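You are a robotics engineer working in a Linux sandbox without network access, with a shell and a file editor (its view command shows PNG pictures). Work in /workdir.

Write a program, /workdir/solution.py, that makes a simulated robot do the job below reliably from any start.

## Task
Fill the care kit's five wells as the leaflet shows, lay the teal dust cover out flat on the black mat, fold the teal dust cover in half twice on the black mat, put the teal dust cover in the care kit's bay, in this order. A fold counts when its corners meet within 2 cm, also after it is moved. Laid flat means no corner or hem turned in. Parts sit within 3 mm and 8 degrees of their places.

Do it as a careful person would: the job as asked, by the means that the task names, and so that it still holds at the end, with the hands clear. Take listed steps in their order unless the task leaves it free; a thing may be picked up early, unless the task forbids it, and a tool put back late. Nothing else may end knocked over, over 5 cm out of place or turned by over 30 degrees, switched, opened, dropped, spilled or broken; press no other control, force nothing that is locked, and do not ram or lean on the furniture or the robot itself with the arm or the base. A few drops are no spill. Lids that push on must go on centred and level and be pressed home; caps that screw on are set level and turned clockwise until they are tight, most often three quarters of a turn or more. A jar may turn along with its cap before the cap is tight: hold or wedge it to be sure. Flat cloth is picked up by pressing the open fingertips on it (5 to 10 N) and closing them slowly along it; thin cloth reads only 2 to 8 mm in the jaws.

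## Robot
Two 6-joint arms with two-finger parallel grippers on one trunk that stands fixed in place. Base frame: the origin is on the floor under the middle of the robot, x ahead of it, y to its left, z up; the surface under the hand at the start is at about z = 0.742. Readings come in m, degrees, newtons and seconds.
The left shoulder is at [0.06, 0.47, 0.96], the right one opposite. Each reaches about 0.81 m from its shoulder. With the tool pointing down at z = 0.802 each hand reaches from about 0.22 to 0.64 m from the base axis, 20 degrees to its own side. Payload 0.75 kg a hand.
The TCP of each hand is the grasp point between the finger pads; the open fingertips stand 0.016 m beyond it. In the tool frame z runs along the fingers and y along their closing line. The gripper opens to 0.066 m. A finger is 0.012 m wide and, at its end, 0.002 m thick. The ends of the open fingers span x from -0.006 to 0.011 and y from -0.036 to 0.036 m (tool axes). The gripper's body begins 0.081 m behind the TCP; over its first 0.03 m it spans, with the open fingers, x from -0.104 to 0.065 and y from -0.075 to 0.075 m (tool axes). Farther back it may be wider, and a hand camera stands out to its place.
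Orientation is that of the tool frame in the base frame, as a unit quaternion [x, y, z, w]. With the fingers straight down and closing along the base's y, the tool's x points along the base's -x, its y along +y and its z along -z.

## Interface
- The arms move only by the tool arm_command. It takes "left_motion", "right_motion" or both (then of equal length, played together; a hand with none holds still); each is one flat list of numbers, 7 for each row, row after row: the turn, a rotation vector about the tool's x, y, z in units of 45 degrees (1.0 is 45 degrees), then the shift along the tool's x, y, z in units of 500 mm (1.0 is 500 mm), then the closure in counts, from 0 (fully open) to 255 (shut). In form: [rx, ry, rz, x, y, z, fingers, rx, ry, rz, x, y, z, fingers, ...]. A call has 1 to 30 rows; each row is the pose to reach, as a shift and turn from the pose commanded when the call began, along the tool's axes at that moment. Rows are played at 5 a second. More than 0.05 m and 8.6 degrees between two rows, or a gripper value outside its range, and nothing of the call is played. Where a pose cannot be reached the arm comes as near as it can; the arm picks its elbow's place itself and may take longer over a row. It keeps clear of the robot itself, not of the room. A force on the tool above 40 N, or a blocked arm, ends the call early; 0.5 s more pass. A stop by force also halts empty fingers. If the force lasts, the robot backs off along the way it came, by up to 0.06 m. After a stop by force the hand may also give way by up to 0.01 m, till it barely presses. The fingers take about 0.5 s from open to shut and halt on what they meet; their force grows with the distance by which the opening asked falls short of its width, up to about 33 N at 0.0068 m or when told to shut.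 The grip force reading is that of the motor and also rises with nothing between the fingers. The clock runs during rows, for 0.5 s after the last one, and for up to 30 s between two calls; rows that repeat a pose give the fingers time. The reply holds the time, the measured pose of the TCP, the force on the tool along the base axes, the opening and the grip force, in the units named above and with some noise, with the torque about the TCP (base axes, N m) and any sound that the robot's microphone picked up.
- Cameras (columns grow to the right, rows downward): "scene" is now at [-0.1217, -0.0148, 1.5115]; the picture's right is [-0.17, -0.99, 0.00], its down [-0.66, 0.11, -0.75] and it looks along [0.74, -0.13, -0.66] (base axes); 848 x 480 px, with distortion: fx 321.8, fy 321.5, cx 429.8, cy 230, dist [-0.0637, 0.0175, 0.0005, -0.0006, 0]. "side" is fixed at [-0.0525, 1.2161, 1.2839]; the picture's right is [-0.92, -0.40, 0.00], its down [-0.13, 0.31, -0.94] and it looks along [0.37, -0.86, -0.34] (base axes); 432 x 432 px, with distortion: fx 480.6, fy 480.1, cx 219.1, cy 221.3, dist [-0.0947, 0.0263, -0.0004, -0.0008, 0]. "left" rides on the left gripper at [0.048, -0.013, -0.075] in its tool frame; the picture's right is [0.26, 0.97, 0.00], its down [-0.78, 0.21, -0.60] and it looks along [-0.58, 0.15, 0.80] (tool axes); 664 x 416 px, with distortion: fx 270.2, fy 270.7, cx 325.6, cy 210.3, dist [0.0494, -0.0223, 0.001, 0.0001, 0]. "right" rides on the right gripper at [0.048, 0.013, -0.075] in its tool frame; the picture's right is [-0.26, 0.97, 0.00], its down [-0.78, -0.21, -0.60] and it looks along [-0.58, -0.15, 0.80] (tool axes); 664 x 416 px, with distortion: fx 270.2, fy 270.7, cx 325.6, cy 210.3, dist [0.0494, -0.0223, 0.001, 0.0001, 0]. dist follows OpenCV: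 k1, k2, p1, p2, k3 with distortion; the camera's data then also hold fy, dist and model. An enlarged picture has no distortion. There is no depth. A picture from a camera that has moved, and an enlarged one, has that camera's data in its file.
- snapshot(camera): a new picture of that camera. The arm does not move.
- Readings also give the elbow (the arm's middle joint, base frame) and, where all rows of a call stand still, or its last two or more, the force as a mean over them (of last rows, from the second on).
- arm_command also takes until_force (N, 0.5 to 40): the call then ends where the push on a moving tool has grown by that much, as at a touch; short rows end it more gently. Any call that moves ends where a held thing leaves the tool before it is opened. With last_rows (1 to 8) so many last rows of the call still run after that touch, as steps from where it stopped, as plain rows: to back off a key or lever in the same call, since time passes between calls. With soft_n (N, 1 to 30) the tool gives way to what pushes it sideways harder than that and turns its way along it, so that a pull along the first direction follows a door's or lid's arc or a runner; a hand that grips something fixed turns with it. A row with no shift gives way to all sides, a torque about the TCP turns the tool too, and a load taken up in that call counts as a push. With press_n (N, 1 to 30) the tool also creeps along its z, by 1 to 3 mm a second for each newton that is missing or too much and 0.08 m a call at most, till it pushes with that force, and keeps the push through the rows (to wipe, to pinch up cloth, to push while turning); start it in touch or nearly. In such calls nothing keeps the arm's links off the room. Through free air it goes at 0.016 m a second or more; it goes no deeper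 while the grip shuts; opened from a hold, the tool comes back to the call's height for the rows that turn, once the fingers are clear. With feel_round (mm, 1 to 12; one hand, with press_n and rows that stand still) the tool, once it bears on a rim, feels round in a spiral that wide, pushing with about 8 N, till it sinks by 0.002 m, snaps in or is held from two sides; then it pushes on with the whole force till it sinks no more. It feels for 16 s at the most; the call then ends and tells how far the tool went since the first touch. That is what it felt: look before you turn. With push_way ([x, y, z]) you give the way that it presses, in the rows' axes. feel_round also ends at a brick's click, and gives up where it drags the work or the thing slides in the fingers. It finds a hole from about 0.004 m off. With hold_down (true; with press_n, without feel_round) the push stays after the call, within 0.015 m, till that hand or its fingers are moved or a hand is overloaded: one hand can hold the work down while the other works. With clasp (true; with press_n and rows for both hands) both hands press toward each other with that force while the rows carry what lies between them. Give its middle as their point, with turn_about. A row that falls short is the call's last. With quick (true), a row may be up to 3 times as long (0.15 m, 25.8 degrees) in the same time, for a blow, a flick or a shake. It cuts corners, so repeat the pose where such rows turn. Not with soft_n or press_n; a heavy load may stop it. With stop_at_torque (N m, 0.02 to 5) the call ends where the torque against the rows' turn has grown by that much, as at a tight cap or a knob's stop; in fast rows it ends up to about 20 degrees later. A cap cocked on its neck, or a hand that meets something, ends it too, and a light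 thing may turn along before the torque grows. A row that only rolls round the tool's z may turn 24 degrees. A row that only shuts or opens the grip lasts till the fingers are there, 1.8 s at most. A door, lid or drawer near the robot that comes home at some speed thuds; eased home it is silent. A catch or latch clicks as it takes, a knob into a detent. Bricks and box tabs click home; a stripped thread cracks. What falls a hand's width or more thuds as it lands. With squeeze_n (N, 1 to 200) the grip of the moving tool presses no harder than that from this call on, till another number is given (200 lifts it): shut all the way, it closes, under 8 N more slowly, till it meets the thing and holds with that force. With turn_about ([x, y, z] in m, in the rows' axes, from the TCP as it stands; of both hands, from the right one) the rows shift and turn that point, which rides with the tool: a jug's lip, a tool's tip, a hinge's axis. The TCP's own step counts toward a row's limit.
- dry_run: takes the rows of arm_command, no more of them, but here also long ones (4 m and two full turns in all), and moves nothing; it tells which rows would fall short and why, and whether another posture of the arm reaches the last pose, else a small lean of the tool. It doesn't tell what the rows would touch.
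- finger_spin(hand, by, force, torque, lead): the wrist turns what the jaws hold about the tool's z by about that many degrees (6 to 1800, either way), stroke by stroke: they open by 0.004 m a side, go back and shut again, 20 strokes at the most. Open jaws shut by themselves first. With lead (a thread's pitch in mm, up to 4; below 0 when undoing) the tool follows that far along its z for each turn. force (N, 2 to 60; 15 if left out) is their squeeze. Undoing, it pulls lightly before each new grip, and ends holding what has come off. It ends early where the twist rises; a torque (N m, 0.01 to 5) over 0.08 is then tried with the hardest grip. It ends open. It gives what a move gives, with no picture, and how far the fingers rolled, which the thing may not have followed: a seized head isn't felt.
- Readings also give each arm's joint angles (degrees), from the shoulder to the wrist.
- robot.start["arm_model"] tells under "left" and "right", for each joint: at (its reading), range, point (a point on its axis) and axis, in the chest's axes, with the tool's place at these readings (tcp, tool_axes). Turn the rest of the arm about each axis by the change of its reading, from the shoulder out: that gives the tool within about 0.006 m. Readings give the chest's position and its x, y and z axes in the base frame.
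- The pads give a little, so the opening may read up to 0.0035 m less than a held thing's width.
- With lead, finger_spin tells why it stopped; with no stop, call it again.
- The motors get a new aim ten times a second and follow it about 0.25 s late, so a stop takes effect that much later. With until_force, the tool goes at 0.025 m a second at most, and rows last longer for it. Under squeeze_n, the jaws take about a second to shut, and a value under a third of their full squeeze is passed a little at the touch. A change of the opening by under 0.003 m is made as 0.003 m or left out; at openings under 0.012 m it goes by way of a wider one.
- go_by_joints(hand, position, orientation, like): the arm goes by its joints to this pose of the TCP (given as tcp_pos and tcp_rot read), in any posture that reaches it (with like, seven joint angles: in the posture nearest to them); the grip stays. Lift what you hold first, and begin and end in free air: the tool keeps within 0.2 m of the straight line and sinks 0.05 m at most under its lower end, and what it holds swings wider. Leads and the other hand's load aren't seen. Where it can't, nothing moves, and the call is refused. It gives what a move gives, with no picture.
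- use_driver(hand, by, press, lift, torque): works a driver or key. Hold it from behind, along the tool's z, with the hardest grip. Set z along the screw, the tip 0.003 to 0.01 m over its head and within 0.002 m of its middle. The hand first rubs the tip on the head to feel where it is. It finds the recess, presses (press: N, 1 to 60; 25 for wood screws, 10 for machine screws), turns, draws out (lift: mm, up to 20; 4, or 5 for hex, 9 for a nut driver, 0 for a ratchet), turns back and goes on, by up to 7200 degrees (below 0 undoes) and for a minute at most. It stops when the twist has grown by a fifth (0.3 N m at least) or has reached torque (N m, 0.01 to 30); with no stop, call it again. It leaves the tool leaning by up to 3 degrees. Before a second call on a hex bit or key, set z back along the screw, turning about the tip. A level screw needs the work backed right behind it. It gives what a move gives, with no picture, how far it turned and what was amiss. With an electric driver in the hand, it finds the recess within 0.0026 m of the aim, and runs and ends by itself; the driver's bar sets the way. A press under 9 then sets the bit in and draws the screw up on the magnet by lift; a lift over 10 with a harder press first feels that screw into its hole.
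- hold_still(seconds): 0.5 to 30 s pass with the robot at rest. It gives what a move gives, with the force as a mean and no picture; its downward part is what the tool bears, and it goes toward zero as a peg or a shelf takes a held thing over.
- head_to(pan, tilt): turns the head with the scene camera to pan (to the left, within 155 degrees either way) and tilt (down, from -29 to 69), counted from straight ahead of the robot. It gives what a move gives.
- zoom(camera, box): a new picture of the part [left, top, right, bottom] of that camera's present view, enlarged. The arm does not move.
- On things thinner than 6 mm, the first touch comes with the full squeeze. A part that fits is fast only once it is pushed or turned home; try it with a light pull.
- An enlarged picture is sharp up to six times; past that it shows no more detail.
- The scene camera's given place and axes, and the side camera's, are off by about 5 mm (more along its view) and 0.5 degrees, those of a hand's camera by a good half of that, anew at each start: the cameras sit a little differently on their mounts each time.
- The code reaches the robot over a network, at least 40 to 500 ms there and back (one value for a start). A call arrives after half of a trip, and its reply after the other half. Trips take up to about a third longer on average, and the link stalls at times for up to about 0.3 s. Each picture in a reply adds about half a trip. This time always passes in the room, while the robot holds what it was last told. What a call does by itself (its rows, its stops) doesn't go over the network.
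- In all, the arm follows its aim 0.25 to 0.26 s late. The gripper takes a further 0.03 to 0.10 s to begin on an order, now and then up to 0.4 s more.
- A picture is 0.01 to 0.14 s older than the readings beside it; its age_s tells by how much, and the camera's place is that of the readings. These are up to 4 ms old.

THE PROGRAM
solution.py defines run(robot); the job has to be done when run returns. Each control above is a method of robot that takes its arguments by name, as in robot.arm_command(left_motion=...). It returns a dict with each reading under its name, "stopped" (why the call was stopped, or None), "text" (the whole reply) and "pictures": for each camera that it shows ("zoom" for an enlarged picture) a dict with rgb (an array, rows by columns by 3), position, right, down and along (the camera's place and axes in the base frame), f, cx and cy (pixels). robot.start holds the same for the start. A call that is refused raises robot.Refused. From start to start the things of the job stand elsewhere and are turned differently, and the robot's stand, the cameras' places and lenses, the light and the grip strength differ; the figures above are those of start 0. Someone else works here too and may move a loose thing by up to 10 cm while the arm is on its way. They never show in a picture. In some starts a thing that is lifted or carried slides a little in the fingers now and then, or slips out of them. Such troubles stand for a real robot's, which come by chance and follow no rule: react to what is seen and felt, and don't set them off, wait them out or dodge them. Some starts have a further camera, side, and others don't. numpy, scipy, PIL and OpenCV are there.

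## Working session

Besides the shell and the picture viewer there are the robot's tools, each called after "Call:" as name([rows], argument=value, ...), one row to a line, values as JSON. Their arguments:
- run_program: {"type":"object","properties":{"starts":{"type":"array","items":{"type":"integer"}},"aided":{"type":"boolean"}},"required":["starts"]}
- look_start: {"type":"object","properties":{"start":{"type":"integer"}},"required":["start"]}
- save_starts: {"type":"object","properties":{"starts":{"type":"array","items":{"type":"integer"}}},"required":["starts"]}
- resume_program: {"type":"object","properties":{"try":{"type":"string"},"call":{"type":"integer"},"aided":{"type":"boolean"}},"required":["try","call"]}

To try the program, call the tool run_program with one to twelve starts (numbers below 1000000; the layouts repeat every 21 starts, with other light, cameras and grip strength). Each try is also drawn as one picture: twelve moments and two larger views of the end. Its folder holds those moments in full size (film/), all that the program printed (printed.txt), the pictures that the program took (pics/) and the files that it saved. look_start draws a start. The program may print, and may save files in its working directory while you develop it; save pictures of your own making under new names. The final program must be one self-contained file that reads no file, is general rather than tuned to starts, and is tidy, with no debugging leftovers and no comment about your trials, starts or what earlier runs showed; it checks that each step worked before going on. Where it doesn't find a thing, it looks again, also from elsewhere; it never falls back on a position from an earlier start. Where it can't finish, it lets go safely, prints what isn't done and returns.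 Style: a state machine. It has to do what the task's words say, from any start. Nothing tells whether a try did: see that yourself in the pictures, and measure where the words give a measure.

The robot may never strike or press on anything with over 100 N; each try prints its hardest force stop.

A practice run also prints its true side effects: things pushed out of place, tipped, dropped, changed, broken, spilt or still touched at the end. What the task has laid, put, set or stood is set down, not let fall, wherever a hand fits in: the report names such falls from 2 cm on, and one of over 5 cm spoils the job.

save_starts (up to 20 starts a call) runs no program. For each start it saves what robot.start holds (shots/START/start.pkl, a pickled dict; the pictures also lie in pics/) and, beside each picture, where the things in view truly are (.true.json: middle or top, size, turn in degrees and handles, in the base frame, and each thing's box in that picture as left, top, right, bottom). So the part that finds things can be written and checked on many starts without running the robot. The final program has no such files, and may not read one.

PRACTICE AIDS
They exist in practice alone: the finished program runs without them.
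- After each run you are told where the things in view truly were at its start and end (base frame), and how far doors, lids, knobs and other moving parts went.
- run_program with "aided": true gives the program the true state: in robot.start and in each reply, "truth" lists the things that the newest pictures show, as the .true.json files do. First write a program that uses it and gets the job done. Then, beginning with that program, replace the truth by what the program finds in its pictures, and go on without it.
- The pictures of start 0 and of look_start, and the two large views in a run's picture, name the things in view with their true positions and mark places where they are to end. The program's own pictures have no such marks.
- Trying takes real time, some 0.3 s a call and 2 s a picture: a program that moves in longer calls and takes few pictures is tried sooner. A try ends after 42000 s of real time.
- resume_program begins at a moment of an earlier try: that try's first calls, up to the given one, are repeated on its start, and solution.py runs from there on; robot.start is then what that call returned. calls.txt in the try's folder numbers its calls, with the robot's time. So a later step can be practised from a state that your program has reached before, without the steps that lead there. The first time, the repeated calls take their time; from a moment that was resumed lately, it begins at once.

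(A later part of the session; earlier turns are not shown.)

```bash
cd /workdir/dev; ls; wc -l p*.py devkit.py; cat mk.sh
```

```text
004_start0.pkl
004_start3.pkl
a1.py
a2.py
a3.py
a4.py
a5.py
a6.py
a7.py
b1.py
b10.py
b11.py
b12.py
b13.py
b14.py
b2.py
b3.py
b4.py
b5.py
b6.py
b7.py
b8.py
b9.py
cache
crop.py
devkit.py
drawc.py
dry.py
edge0.py
exp1.py
exp10.py
exp11.py
exp12.py
exp13.py
exp14.py
exp15.py
exp16.py
exp17.py
exp18.py
exp19.py
exp2.py
exp20.py
exp21.py
exp22.py
exp23.py
exp24.py
exp25.py
exp26.py
exp27.py
exp28.py
exp29.py
exp3.py
exp30.py
exp31.py
exp4.py
exp5.py
exp6.py
exp7.py
exp8.py
exp9.py
expa.py
flat.py
kin0.py
lib0.py
mk.sh
mock.py
mock10.py
mock13.py
mock15.py
mock23.py
mock8.py
mock9.py
off.py
old
p1_base.py
p2_arm.py
p3_survey.py
p4_plan.py
p5_items.py
p6_cloth.py
p7_moves.py
p7_pinch.py
p8_job.py
p8b.txt
post.sh
run10.py
run8.py
run9.py
t.py
view.py
vis0.py
   167 p1_base.py
   324 p2_arm.py
   181 p3_survey.py
   138 p4_plan.py
   238 p5_items.py
   156 p6_cloth.py
   119 p7_moves.py
   201 p7_pinch.py
   640 p8_job.py
   161 devkit.py
  2325 total
#!/bin/sh
cd /workdir/dev; cat p[0-8]*.py devkit.py "$@" > ../solution.py; python3 -m py_compile ../solution.py && echo built
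```

```bash
cd /workdir/dev; cat p8_job.py
```

```text
# ---------------------------------------------------------------- the job

# The second fold, from the middle of the strip's crease: out toward the hems (m), share of the way to the far end,
# rise (m), and the hand's swing and tilt (degrees). The last swing, past the straight line, throws the corners out.
JIB_SWING = ((0.045, -0.9, 0.06, -75, 5), (0.08, -0.55, 0.135, -45, 20), (0.1, 0.0, 0.165, 0, 30), (0.085, 0.42, 0.158, 45, 35))
JIB_LANDING = ((0.086, 0.615, 0.132, 60, 35), (0.072, 0.79, 0.1, 80, 30), (0.045, 0.93, 0.06, 105, 25),
               (0.017, 0.98, 0.03, 115, 15), (0.008, 0.985, 0.013, 95, 0))


class Job:
    def __init__(self, robot):
        self.rig = Rig(robot)
        self.mat = None
        self.blocks = []
        self.holder = None
        self.lays = 0
        self.cloth = None
        self.missed = []
        self.kit, self.leaflet, self.heap_block = None, [], []
        self.places, self.packed, self.tries = {}, set(), collections.Counter()
        self.number = self.move = self.load = self.direction = self.pinches = None

    def rest_pose(self, name):
        arm = self.rig[name]
        bearing = SIDE[name] * 30
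        return at(arm.shoulder[:2] + 0.28 * way(bearing), 1.06), attitude(bearing)

    def survey(self):
        rig = self.rig
        for name in HANDS:
            rig.jump(name, rig[name].posture(*self.rest_pose(name)))
        for pan, tilt in ((0, 48), (-15, 44), (15, 44), (0, 56)):
            rig.turn_head(pan, tilt)
            mat = find_mat(rig.look("scene"))
            if mat is None:
                continue
            camera = rig.enlarge(at(mat.outline(0.04), MAT_Z))
            fitted = fit_head(camera, mat)
            if fitted is not None:
                true, self.mat = fitted
                rig.head_turn, rig.head_shift = camera.axes.T @ true.axes, (true.pos - camera.pos) @ camera.axes
                rig.head = rig.head.placed(true.axes, true.pos)
                return "calibrate"
        raise Trouble("the black mat is not in sight")

    def calibrate(self):
        rig = self.rig
        for name in HANDS:
            arm, cameras = rig[name], []
            for attempt in range(3):
                for q, _ in lookouts(arm, self.mat, 10 if attempt == 0 else 6, attempt):
                    rig.jump(name, q)
                    cameras.append(rig.look(name))
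                misfit = fit_arm(arm, self.mat, cameras)
                if misfit < 0.5:
                    break
            else:
                raise Trouble(f"the {name} arm could not be calibrated")
            print(f"{name} arm calibrated to {misfit:.2f} px")
            rig.jump(name, arm.posture(*self.rest_pose(name)))
        return "next_item"

    def resting(self, names):
        """The rest poses of those of these hands that are elsewhere."""
        return {name: self.rest_pose(name) for name in names if length(self.rig[name].pose[0] - self.rest_pose(name)[0]) > 0.04}

    def park(self, names=HANDS):
        if self.resting(names):
            travel(self.rig, self.resting(names), self.blocks)

    # ------------------------------------------------------------ filling the wells

    def on_table(self, point):
        x, y = self.mat.local(point)
        return -0.24 < x < 0.42 and abs(y) < 0.7 and all(block.aside(np.asarray(point)) > 0 for block in self.leaflet)

    def base_at(self, point):
        """The height of what would bear a thing here; None off the table."""
        if not self.on_table(point):
            return None
        if self.kit.block.aside(point) < 0:
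            return FLOOR_Z if (point[:2] - self.kit.centre) @ self.kit.axes[0] > 0.035 else WELL_Z + 0.002
        return MAT_Z if (abs(self.mat.local(point)) < MAT_HALF).all() else TABLE_Z

    def around(self, number):
        """All that stands on the table, but for this item and the case."""
        return self.leaflet + self.heap_block + [block_of(ITEMS[k], place) for k, place in self.places.items() if k != number]

    def screens(self, kit):
        return [hull_points(ITEMS[k], kit.seat(k), WELL_Z - FLOOR_Z + 0.004) for k in self.packed]

    def see_half(self, side):
        corners = self.mat.place([[x, side * y] for x in (-0.24, 0.27) for y in (-0.1, 0.66)])
        return self.rig.enlarge(np.vstack([at(corners, TABLE_Z), at(corners, TABLE_Z + 0.08)]))

    def see_kit(self):
        """Finds the case; returns the picture that shows it."""
        for side in (-1, 1, -1):
            camera = self.see_half(side)
            for guess in filter(None, (find_kit(camera, self.on_table), self.kit)):
                kit, shares = fit_kit(camera, guess, self.screens(guess))
                if shares.sum() > 1.2:
                    self.kit = kit
                    hook("kit", self, camera, shares)
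                    return camera
        raise Trouble("the care kit is not in sight")

    def seated(self, camera, number):
        item, seat = ITEMS[number], self.kit.seat(number)
        sighting = sight_near(camera, item, seat, 0.0)
        if sighting is None:
            return False
        place, share = fit_place(item, [sighting], seat, np.diag([0.0007, 0.0007, 0.01]))
        hook("seated", self, number, place.foot - seat.foot, share)
        return share > 0.3 and length(place.foot - seat.foot) < 0.007

    def see_table(self):
        """Finds the leaflet, the case, the containers and the heap of the dust cover."""
        self.leaflet = self.leaflet or find_leaflet(self.rig.head, self.mat)
        cameras = [self.see_kit()]
        self.packed = {k for k in range(len(ITEMS)) if self.seated(cameras[0], k)}
        self.places = {k: self.kit.seat(k) for k in self.packed}
        if len(self.packed) < len(ITEMS):
            cameras.append(self.see_half(1))
            hook("left", self, cameras[1])
            self.see_items(cameras)
            heaps = [find_cloth(camera) for camera in cameras]
            self.heap_block = [Heap(heap) for heap in heaps if heap is not None]
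        else:
            self.heap_block = []
        self.blocks = self.around(None) + [self.kit.block]

    def see_items(self, cameras):
        for k in set(range(len(ITEMS))) - set(self.places):
            fits = [fit for fit in (find_item(camera, ITEMS[k], self.base_at) for camera in cameras) if fit]
            if fits:
                self.places[k] = max(fits, key=lambda fit: fit[0])[1]
                hook("found", self, k, fits)

    def next_item(self):
        self.park()
        self.see_table()
        waiting = [k for k in range(len(ITEMS)) if k not in self.packed and self.tries[k] < 7]
        if not waiting:
            self.heap_block = []
            self.blocks = self.around(None) + [self.kit.block]
            return "inspect"
        self.number = waiting[0]
        self.tries[self.number] += 1
        return "plan_item" if self.number in self.places else "search"

    def search(self):
        """Looks for a container with the hand cameras, from above."""
        rig, (x, y) = self.rig, self.mat.centre
        for name, spot in (("left", (x - 0.1, y + 0.45)), ("left", (x + 0.05, y + 0.3)), ("left", (x, max(y, 0.0))),
                           ("right", (x, min(y, 0.0))), ("right", (x - 0.05, y - 0.4))):
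            goal = leaned(rig[name], at(spot, 0.98), attitude(rig[name].bearing(spot), -10))
            travel(rig, {name: goal, **self.resting([OTHER[name]])}, self.blocks, FULL_OPENING)
            self.see_items([rig.look(name)])
            if self.number in self.places:
                return "plan_item"
        self.tries[self.number] += 3
        raise Trouble(f"the {ITEMS[self.number].name} is not in sight")

    def free_spots(self, item, blocks, cost):
        """Level places with room round them, the cheapest first."""
        spots = Grid(self.mat.centre - [0.17, 0.25], self.mat.centre + [0.14, 0.58], 0.02).xy.reshape(-1, 2)
        room = np.min([block.aside(spots) for block in blocks], 0) - item.radius
        edge = abs((abs(self.mat.local(spots)) - MAT_HALF).max(1)) - item.radius
        costs = np.where((room > 0.025) & (edge > 0.006), cost(spots) + 40 * np.maximum(0.07 - room, 0), np.inf)
        return [at(spots[k], self.base_at(spots[k])) for k in np.argsort(costs)[:24] if costs[k] < np.inf]

    def moves(self):
        """Ways to get the container into its well or nearer to that, the most direct first."""
        item, place, seat = ITEMS[self.number], self.places[self.number], self.kit.seat(self.number)
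        arms, others = list(self.rig.arms.values()), self.around(self.number)
        blocks = others + [self.kit.block] * bool(self.kit.block.aside(middle_of(item, place)) > 0)

        def stretch(spots):
            return sum(40 * np.maximum(length(spots - arm.shoulder[:2]) - 0.55, 0) for arm in arms) + 8 * abs(spots[:, 0] - 0.38)

        if stands(place):
            yield plan_move(arms, item, place, seat, others, True)
        for spot in self.free_spots(item, others + [self.kit.block], stretch):
            move = length(spot - place.foot) > 0.03 and plan_move(arms, item, place, Place(spot, UP), blocks)
            if move and plan_move(arms, item, move.goal, seat, others, True):
                yield move
        near = self.free_spots(item, others + [self.kit.block],
                               lambda spots: 10 * length(spots - [0.38, np.clip(place.foot[1], -0.35, 0.45)]))[::3]
        for spot in near:
            yield plan_move(arms, item, place, Place(spot, UP), blocks)
        for spot, arm in itertools.product(near, arms):
            yield plan_move([arm], item, place, lying(item, spot, arm.bearing(spot) + 180, spot[2]), blocks)

    def plan_item(self):
        self.move = next(filter(None, self.moves()), None)
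        if self.move is None:
            self.tries[self.number] += 3
            raise Trouble(f"no hand can take the {ITEMS[self.number].name} where it is")
        hook("plan", self)
        return "grasp"

    def grasp(self):
        """Looks at the container again from just above, and takes it."""
        rig, move, item, place = self.rig, self.move, ITEMS[self.number], self.places[self.number]
        name, arm, opening = move.name, rig[move.name], clear_opening(item)
        upright_on_base = place.axis[2] > 0.999 and self.kit.block.aside(place.foot) > 0
        sightings = [] if upright_on_base else [sight_near(rig.enlarge(hull_points(item, place), 12), item, place, 0.01)]
        above = block_of(item, place).top + (0.015 if upright_on_base else 0.06)
        hover = lifted(arm, grip_pose(place, move.take, move.height, move.depth), above)
        self.blocks = self.around(None) + [self.kit.block]
        travel(rig, {name: hover, **self.resting([OTHER[name]])}, self.blocks, opening, 0.87)
        camera = rig.look(name)
        sightings.append(sight_near(camera, item, place, 0.01 if upright_on_base else 0.05))
        if None in sightings:
            raise Trouble(f"the {item.name} is no longer where it was")
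        if upright_on_base:
            seen, share = fit_place(item, sightings, place, 0.01 * np.eye(3)[:2])
        else:
            seen, share = fit_place(item, sightings, place, 0.02 * np.eye(3), 15 * np.eye(3))
        hook("grasp", self, camera, place, seen, share)
        if share < 0.3:
            raise Trouble(f"the {item.name} does not stand as it did")
        self.places[self.number] = seen
        if length(middle_of(item, seen) - middle_of(item, place)) > 0.01 or seen.axis @ place.axis < 0.985:
            self.tries[self.number] += 1
            return "plan_item" if self.tries[self.number] < 7 else "next_item"
        pose = grip_pose(seen, swing_onto(place.axis, seen.axis) @ move.take, move.height, move.depth)
        if not rig.move({name: [pose]}, 0.08):
            raise Trouble(f"the hand was stopped at the {item.name}")
        rig.settle({name: pose}, 0.0012, 2)
        for _ in range(2):
            if rig.jaws([name], 0.0, squeeze_n=SQUEEZE):
                break
        if not grips(arm, item):
            self.release(opening)
            raise Slip(f"the fingers missed the {item.name}")
        camera = rig.look(name)
        sighting = sight_near(camera, item, seen, 0.005)
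        if upright_on_base and sighting is not None:
            seen = fit_place(item, [sighting], seen, 0.0004 * np.eye(3)[:2])[0]
        self.load = Load(arm, item, seen, camera)
        hook("held", self, camera)
        return "deliver"

    def bring(self, place, axes):
        """Carries the load to this place in the air."""
        load, name = self.load, self.move.name
        goal = load.pose_for(place, axes)
        goal = leaned(load.arm, goal[0] + goal[1] @ TIP, goal[1], 0.587)
        lowest = load.arm.tip[2] + 0.025
        postures = route(self.rig, {name: goal}, self.around(self.number) + [self.kit.block],
                         lowest + np.arange(0, 0.17, 0.02), load.points)
        carry_along(self.rig, postures)
        if not load.held():
            raise Slip(f"the {load.item.name} has slipped")
        self.rig.arrive(postures)

    def deliver(self):
        """Carries the container to just above its goal, and looks how it sits in the hand."""
        move, load = self.move, self.load
        goal = self.kit.seat(self.number, WELL_Z + 0.032) if move.packs else Place(move.goal.foot + 0.02 * UP, move.goal.axis)
        self.bring(goal, move.put)
        camera = self.rig.look(move.name)
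        hook("over", self, camera)
        load.review(camera)
        if not move.packs:
            return "set_down"
        grown = load.item._replace(radius=load.item.radius + 0.0015)
        kit, shares = fit_kit(camera, self.kit, self.screens(self.kit) + [hull_points(grown, load.place, -0.002)])
        hook("wells", self, kit, shares)
        if shares[self.number] > 0.4 or shares.sum() > 0.8:
            self.kit = kit
            return "insert"
        self.tries[self.number] += 1
        self.bring(Place(self.places[self.number].foot + 0.02 * UP, UP), move.take)
        self.move = move._replace(goal=self.places[self.number], put=move.take, packs=False)
        return "set_down"

    def lower(self, place, rows):
        """Takes the load on to a place just below; returns by how much it stays above it."""
        rig, name = self.rig, self.move.name
        rig.send({name: rig.creep(name, self.load.pose_for(place, self.move.put), rows)})
        hook("lowered", self, place)
        if not self.load.held():
            raise Slip(f"the {self.load.item.name} has slipped")
        return self.load.place.foot[2] - place.foot[2]

    def release(self, opening):
        name, self.load = self.move.name, None
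        self.rig.move({name: [self.rig[name].pose]}, opening=opening, squeeze_n=200)

    def set_down(self):
        goal = self.move.goal
        self.lower(Place(goal.foot + 0.006 * UP, goal.axis), 2)
        for depth in (0.002, 0.005):
            if self.lower(Place(goal.foot - depth * UP, goal.axis), 2) > 0.0015:
< truncated lines 299-357 >
...lf.cloth is not None and (self.holder or not self.cloth.cut_off):
                break
        if self.cloth is None:
            raise Trouble("the dust cover is not in sight")
        return self.cloth

    def lies_flat(self, cloth):
        corners = cloth.corners()
        sides = length(corners - np.roll(corners, -1, 0)) - np.tile(CLOTH, 2)
        print("flat?", round(cloth.area / CLOTH.prod(), 3), sides.round(3), abs(self.mat.local(corners)).max(0).round(3))
        return cloth.area > 0.95 * CLOTH.prod() and abs(sides).max() < 0.02 and (abs(self.mat.local(corners)) < MAT_HALF).all()

    def inspect(self):
        self.holder = None
        self.park()
        cloth = self.see_cloth("inspect")
        if self.lies_flat(cloth):
            print("the dust cover lies flat")
            return "smooth"
        hems = cloth.long_hems()
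        print("hems", [round(hem[0], 2) for hem in hems])
        for doubt, *tips in hems:
            if doubt < 1.5 and self.lays < 4:
                pinches = self.plan_pair(cloth, tips)
                if pinches:
                    self.lays += 1
                    return "lay_flat" if self.take(pinches) else "inspect"
        self.lays = 0
        return "pick_up"

    def plan_pair(self, cloth, tips):
        """Pinches for the left and the right hand at these two tips, or None."""
        pinches = {}
        for name, tip in zip(HANDS, tips):
            pinches[name] = plan_tip_pinch(self.rig[name], cloth, tip, self.blocks)
        if None in pinches.values():
            return None
        gap = between_hands(*(plan.pose() for plan in pinches.values()))
        return pinches if gap > 0.02 else None

    def take(self, pinches):
        """Pinches the cloth; unless every hand gets hold of it, they all put it down again."""
        if len(pinch(self.rig, pinches, self.blocks)) == len(pinches):
            self.missed = []
            return True
        print("a pinch missed the dust cover")
        self.missed += [plan.point for plan in pinches.values()]
        self.put_down(pinches)
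        return False

    def put_down(self, names):
        rig = self.rig
        held = [name for name in names if holds(rig[name])]
        if held:
            rig.move({name: [leaned(rig[name], at(rig[name].tip, MAT_Z + 0.012), rig[name].pose[1], 0.585)] for name in held}, 0.1)
        let_go(rig, dict.fromkeys(names, np.zeros(2)))

    def pick_up(self):
        """Takes the tip that looks most like a corner."""
        cloth, options = self.cloth, []
        for tip, name in itertools.product(cloth.tips, HANDS):
            plan = plan_tip_pinch(self.rig[name], cloth, tip, self.blocks)
            if plan:
                missed = sum(length(point - plan.point) < 0.03 for point in self.missed)
                options.append((max(tip.angle, 100) / 20 + 10 * tip.clutter + 0.3 * plan.cost + missed, name, plan))
        if not options:
            raise Trouble("no hand can pinch the dust cover where it lies")
        _, name, plan = min(options, key=lambda option: option[0])
        if not self.take({name: plan}):
            return "inspect"
        self.holder = name
        return "trail"

    def trail(self):
        """Lets the cloth hang from one hand and trails it over the mat: what hung lowest is a corner."""
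        rig, name = self.rig, self.holder
        arm, side, middle = rig[name], SIDE[name], self.mat.centre
        spot, direction = np.array([middle[0] - 0.1, np.clip(-0.16 * side, middle[1] - 0.17, middle[1] + 0.17)]), way(72 * side)
        azimuth, tip = azimuth_of(arm.pose[1]), arm.tip
        carry(rig, {name: [upright(arm, tip + 0.12 * UP, azimuth), upright(arm, at((tip[:2] + spot) / 2, 1.1), azimuth),
                           upright(arm, at(spot, 1.27), arm.bearing(spot))]}, 0.18)
        rig.wait(1.0)
        carry(rig, {name: [upright(arm, at(spot + direction * out, z), arm.bearing(spot))
                           for out, z in ((0.1, 1.2), (0.22, 1.09), (0.33, 0.99), (0.44, 0.95))]})
        self.direction = direction
        return "take_tail"

    def tail_of(self, cloth):
        tip = min(cloth.tips, key=lambda tip: tip.point @ self.direction)
        outermost = cloth.points[np.argmin(cloth.points @ self.direction)]
        return tip if (tip.point - outermost) @ self.direction < 0.015 else cloth.tip_at(outermost)

    def take_tail(self):
        rig, name, other = self.rig, self.holder, OTHER[self.holder]
        cloth = self.see_cloth("tail")
        tail = self.tail_of(cloth)
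        reach = length(at(tail.point, MAT_Z) - rig[name].tip)
        print("tail", tail, "reach", reach)
        if reach > 0.455:
            for _ in range(3):
                plan = plan_tip_pinch(rig[other], cloth, tail, self.blocks)
                if plan is None:
                    break
                if pinch(rig, {other: plan}, self.blocks):
                    return "lay_diagonal"
                let_go(rig, {other: -self.direction})
                self.park([other])
                cloth = self.see_cloth("tail")
                tail = self.tail_of(cloth)
        self.heap(tail.point + self.direction * min(0.28, 0.7 * reach))
        for _ in range(3):
            self.park()
            cloth = self.see_cloth("tail2")
            tail = self.tail_of(cloth)
            plans = [(plan_tip_pinch(rig[hand], cloth, tail, self.blocks), hand) for hand in HANDS]
            plans = sorted((option for option in plans if option[0]), key=lambda option: option[0].cost)
            if not plans:
                break
            if self.take({plans[0][1]: plans[0][0]}):
                self.holder = plans[0][1]
                return "trail"
        return "inspect"

    def heap(self, place):
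        """Sets what the holding hand has down on the mat."""
        name, self.holder = self.holder, None
        arm = self.rig[name]
        place = self.mat.place(np.clip(self.mat.local(place), 0.07 - MAT_HALF, MAT_HALF - 0.07))
        carry(self.rig, {name: [upright(arm, at(place, MAT_Z + 0.04), azimuth_of(arm.pose[1]))]}, 0.16)
        let_go(self.rig, {name: np.zeros(2)}, 0.04)

    def carry_pair(self, steps, azimuths, speed=0.13):
        """Both hands, level with each other, through steps of (x, y, z, distance between them)."""
        carry(self.rig, {name: [upright(self.rig[name], [x, y + SIDE[name] * apart / 2, z], azimuths[name])
                                for x, y, z, apart in steps] for name in HANDS}, speed)

    def lay_diagonal(self):
        """Held by two opposite corners, the cloth lands as two triangles, with a long hem on top."""
        rig, (x, y) = self.rig, self.mat.centre + [0, 0.02]
        azimuths = {name: -45 * SIDE[name] for name in HANDS}
        middle = (rig["left"].tip + rig["right"].tip) / 2
        self.carry_pair([(x - 0.06, (middle[1] + y) / 2, 1.0, 0.38), (x - 0.12, y, 1.05, 0.44), (x - 0.2, y, 1.03, 0.475)], azimuths)
        rig.wait(0.7)
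        self.carry_pair([(x - 0.19, y, 0.99, 0.475), (x + 0.04, y, 0.78, 0.475), (x + 0.09, y, 0.76, 0.475),
                         (x + 0.1, y, 0.752, 0.475)], azimuths, 0.11)
        let_go(rig, {name: way(45 * SIDE[name]) for name in HANDS})
        return "inspect"

    def lay_flat(self):
        """Held by the ends of a long hem, the cloth hangs open and is drawn out over the mat."""
        rig, (x, y) = self.rig, self.mat.centre - [0, 0.015 * np.sign(self.mat.centre[1]) - 0.005]
        between = rig["left"].tip - rig["right"].tip
        azimuths = {name: azimuth_of(rig[name].pose[1]) + 90 - heading(between) for name in HANDS}
        middle, apart = rig["right"].tip + between / 2, CLOTH[1] - 0.024
        self.carry_pair([(middle[0] / 2 + 0.19, (middle[1] + y) / 2, 0.98, min(length(between), apart)),
                         (x - 0.13, y, 1.09, apart), (x - 0.21, y, 1.07, apart)], azimuths)
        rig.wait(0.7)
        hook("hung", self)
        self.carry_pair([(x - 0.19, y, 1.03, apart), (x + 0.03, y, 0.815, apart), (x + 0.085, y, 0.772, apart),
                         (x + 0.11, y, 0.756, apart + 0.004), (x + 0.118, y, 0.75, apart + 0.006)], azimuths, 0.1)
        let_go(rig, {name: way(30 * SIDE[name]) for name in HANDS})
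        return "inspect"

    # ------------------------------------------------------------ folding and stowing

    def see_folded(self, size, tag):
        """The cloth's outline, which has to be about a rectangle of this size."""
        self.park()
        cloth = self.see_cloth(tag)
        sides = cloth.rectangle()[2]
        if abs(sides - size).max() > 0.07 or not 0.75 < cloth.area / size.prod() < 1.45:
            raise Trouble("the dust cover has come out of its fold")
        return cloth

    def take_best(self, options):
        """Pinches in the best of these ways that keeps the hands apart; returns the pinches, or None after a miss."""
        choices = sorted(itertools.product(*options.values()), key=lambda plans: sum(plan.cost for plan in plans))
        for plans in choices:
            if len(plans) == 1 or between_hands(plans[0].pose(), plans[1].pose(), plans[0].opening) > 0.02:
                pinches = dict(zip(options, plans))
                return pinches if self.take(pinches) else None
        raise Trouble("the hands cannot pinch the dust cover where it lies")

    def smooth(self):
        """Presses down the corners, which curl where they were pinched."""
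        corners = self.cloth.hem_corners()
        spots = corners + 0.013 * (unit(np.roll(corners, 1, 0) - corners) + unit(np.roll(corners, -1, 0) - corners)) / math.sqrt(2)
        dab(self.rig, {"left": spots[1], "right": spots[2]}, self.blocks)
        dab(self.rig, {"left": spots[0], "right": spots[3]})
        hook("stage", self, "smoothed")
        return "fold_once"

    def drape(self, goal, floors=None):
        """Lets the two halves hang from the pinched crease, and draws them out toward the robot till it is at the goal."""
        rig, turn = self.rig, 90 - heading(self.pinches["left"].point - self.pinches["right"].point)
        start = (rig["left"].tip + rig["right"].tip)[:2] / 2
        first = (start, 0.1, 0) if floors is None else (start + [0.11, 0], 0.13, turn)
        carry(rig, held_path(rig, self.pinches, [first, (goal + [0.208, 0], 0.163, turn)]), 0.1)
        rig.wait(0.6)
        hook("hanging", self)
        steps = ((0.208, 0.139), (0.188, 0.118), (0.138, 0.109), (0.078, 0.079), (0.026, 0.035), (0.007, 0.013), (0.0, 0.007))
        carry(rig, held_path(rig, self.pinches, [(goal + [ahead, 0], rise, turn) for ahead, rise in steps], floors), 0.08)
        hook("stage", self, "laid")

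    def fold_once(self):
        """Both hands pinch up the line midway between the long hems, so that the halves hang level from it."""
        cloth, (x, y) = self.cloth, self.mat.centre
        box, corners, options = cloth.box(), cloth.corners(), {}
        across, along = unit(box[1] - box[0]), unit(box[0] - box[3])
        for name, ends in zip(HANDS, (corners[:2], corners[:1:-1])):
            out = SIDE[name] * along
            hems = [cloth.edge(end - 0.06 * out, sign * across) for end, sign in zip(ends, (-1, 1))]
            middle = cloth.edge(np.mean(hems, 0) + 0.06 * out + 0.002 * across, out)
            options[name] = pinch_options(self.rig[name], middle - 0.014 * out, heading(across), 0.052, (1, 1), 0, self.blocks)
        options["right"] = [plan for plan in options["right"] if wrap(plan.azimuth) < 0]  # leaves the wrist a half turn
        self.pinches = self.take_best(options)
        if self.pinches is None:
            return "inspect"
        hook("ridge", self, self.pinches)
        self.drape(np.array([x - 0.135, np.clip(-0.1, y - 0.015, y + 0.015)]))
        return "fold_twice" if y < -0.05 else "shift_strip"

    def shift_strip(self):
        """Lays the strip again, with its left half on the mat where the right hand can reach all of that."""
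        x, y = self.mat.centre
        self.drape(np.array([x - 0.08, max(-0.11, y - 0.22)]), {"right": 0.045})
        return "fold_twice"

    def fold_twice(self):
        """The right hand keeps its pinch and swings its half over onto the other, like a jib on the strip's middle."""
        rig, arm = self.rig, self.rig["right"]
        start, goal = arm.tip[:2], rig["left"].tip[:2]
        let_go(rig, {"left": way(180)}, 0.05)
        self.park(["left"])
        hook("stage", self, "one held")
        middle, along = (start + goal) / 2, (goal - start) / 2
        across = -normal_of(unit(along))

        def poses(steps):
            return {"right": [leaned(arm, at(middle + out * across + share * along, MAT_Z + rise),
                                     attitude(heading(across) + swing, tilt), 0.585) for out, share, rise, swing, tilt in steps]}

        carry(rig, poses(JIB_SWING), 0.11)
        rig.wait(0.5)
        hook("jib", self, middle, across, along)
        carry(rig, poses(JIB_LANDING), 0.07)
        hook("jib", self, middle, across, along)
        let_go(rig, {"right": -across}, 0.045)
        return "stow"

    def stow(self):
        """The right hand takes the packet by its spine and trails it over the case's rim, so that the corners stay stacked."""
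        rig, cloth, opening = self.rig, self.see_folded(PACKET, "packet"), 0.056
        middle, out, sides = cloth.rectangle()
        out = -out * np.sign(out[1])
        near = middle + out * (sides[1] / 2 - 0.04)
        near = np.mean([cloth.edge(near + side * sides[0] / 2, side) for side in (normal_of(out), -normal_of(out))], 0)
        spot = cloth.edge(near + 0.03 * out, out)
        options = pinch_options(rig["right"], spot - out * (opening / 2 - 0.008), heading(out), opening, (4, 0), -1, self.blocks)
        pinches = self.take_best({"right": (plan for plan in options if abs(wrap(plan.azimuth - 20)) < 90)})
        if pinches is None:
            return "stow"
        hook("stage", self, "scooped")
        start, turn, (x, y) = pinches["right"].shut(), wrap(-90 - heading(out)), self.kit.bay - [0.015, 0]
        steps = [(start + 0.01 * out, 0.07, 0), (start + 0.3 * ([x, y + 0.05] - start) + 0.02 * out, 0.115, turn / 2)]
        steps += [([x, y + aside], rise, turn) for aside, rise in
                  ((0.03, 0.125), (0.0, 0.12), (-0.022, 0.105), (-0.045, 0.072), (-0.062, 0.035), (-0.068, 0.008))]
        carry(rig, held_path(rig, pinches, steps), 0.08)
        hook("stage", self, "laid")
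        let_go(rig, {"right": np.zeros(2)}, 0.025)
        self.park()
        hook("bay", self)
        return None

    def recover(self):
        """After a slip: sets down what a hand still holds, and looks afresh."""
        held = [name for name in HANDS if holds(self.rig[name])]
        if len(held) == 1:
            self.holder = held[0]
            let_go(self.rig, {OTHER[held[0]]: np.zeros(2)})
            self.park([OTHER[held[0]]])
            return "trail"
        self.put_down(HANDS)
        return "inspect"
```

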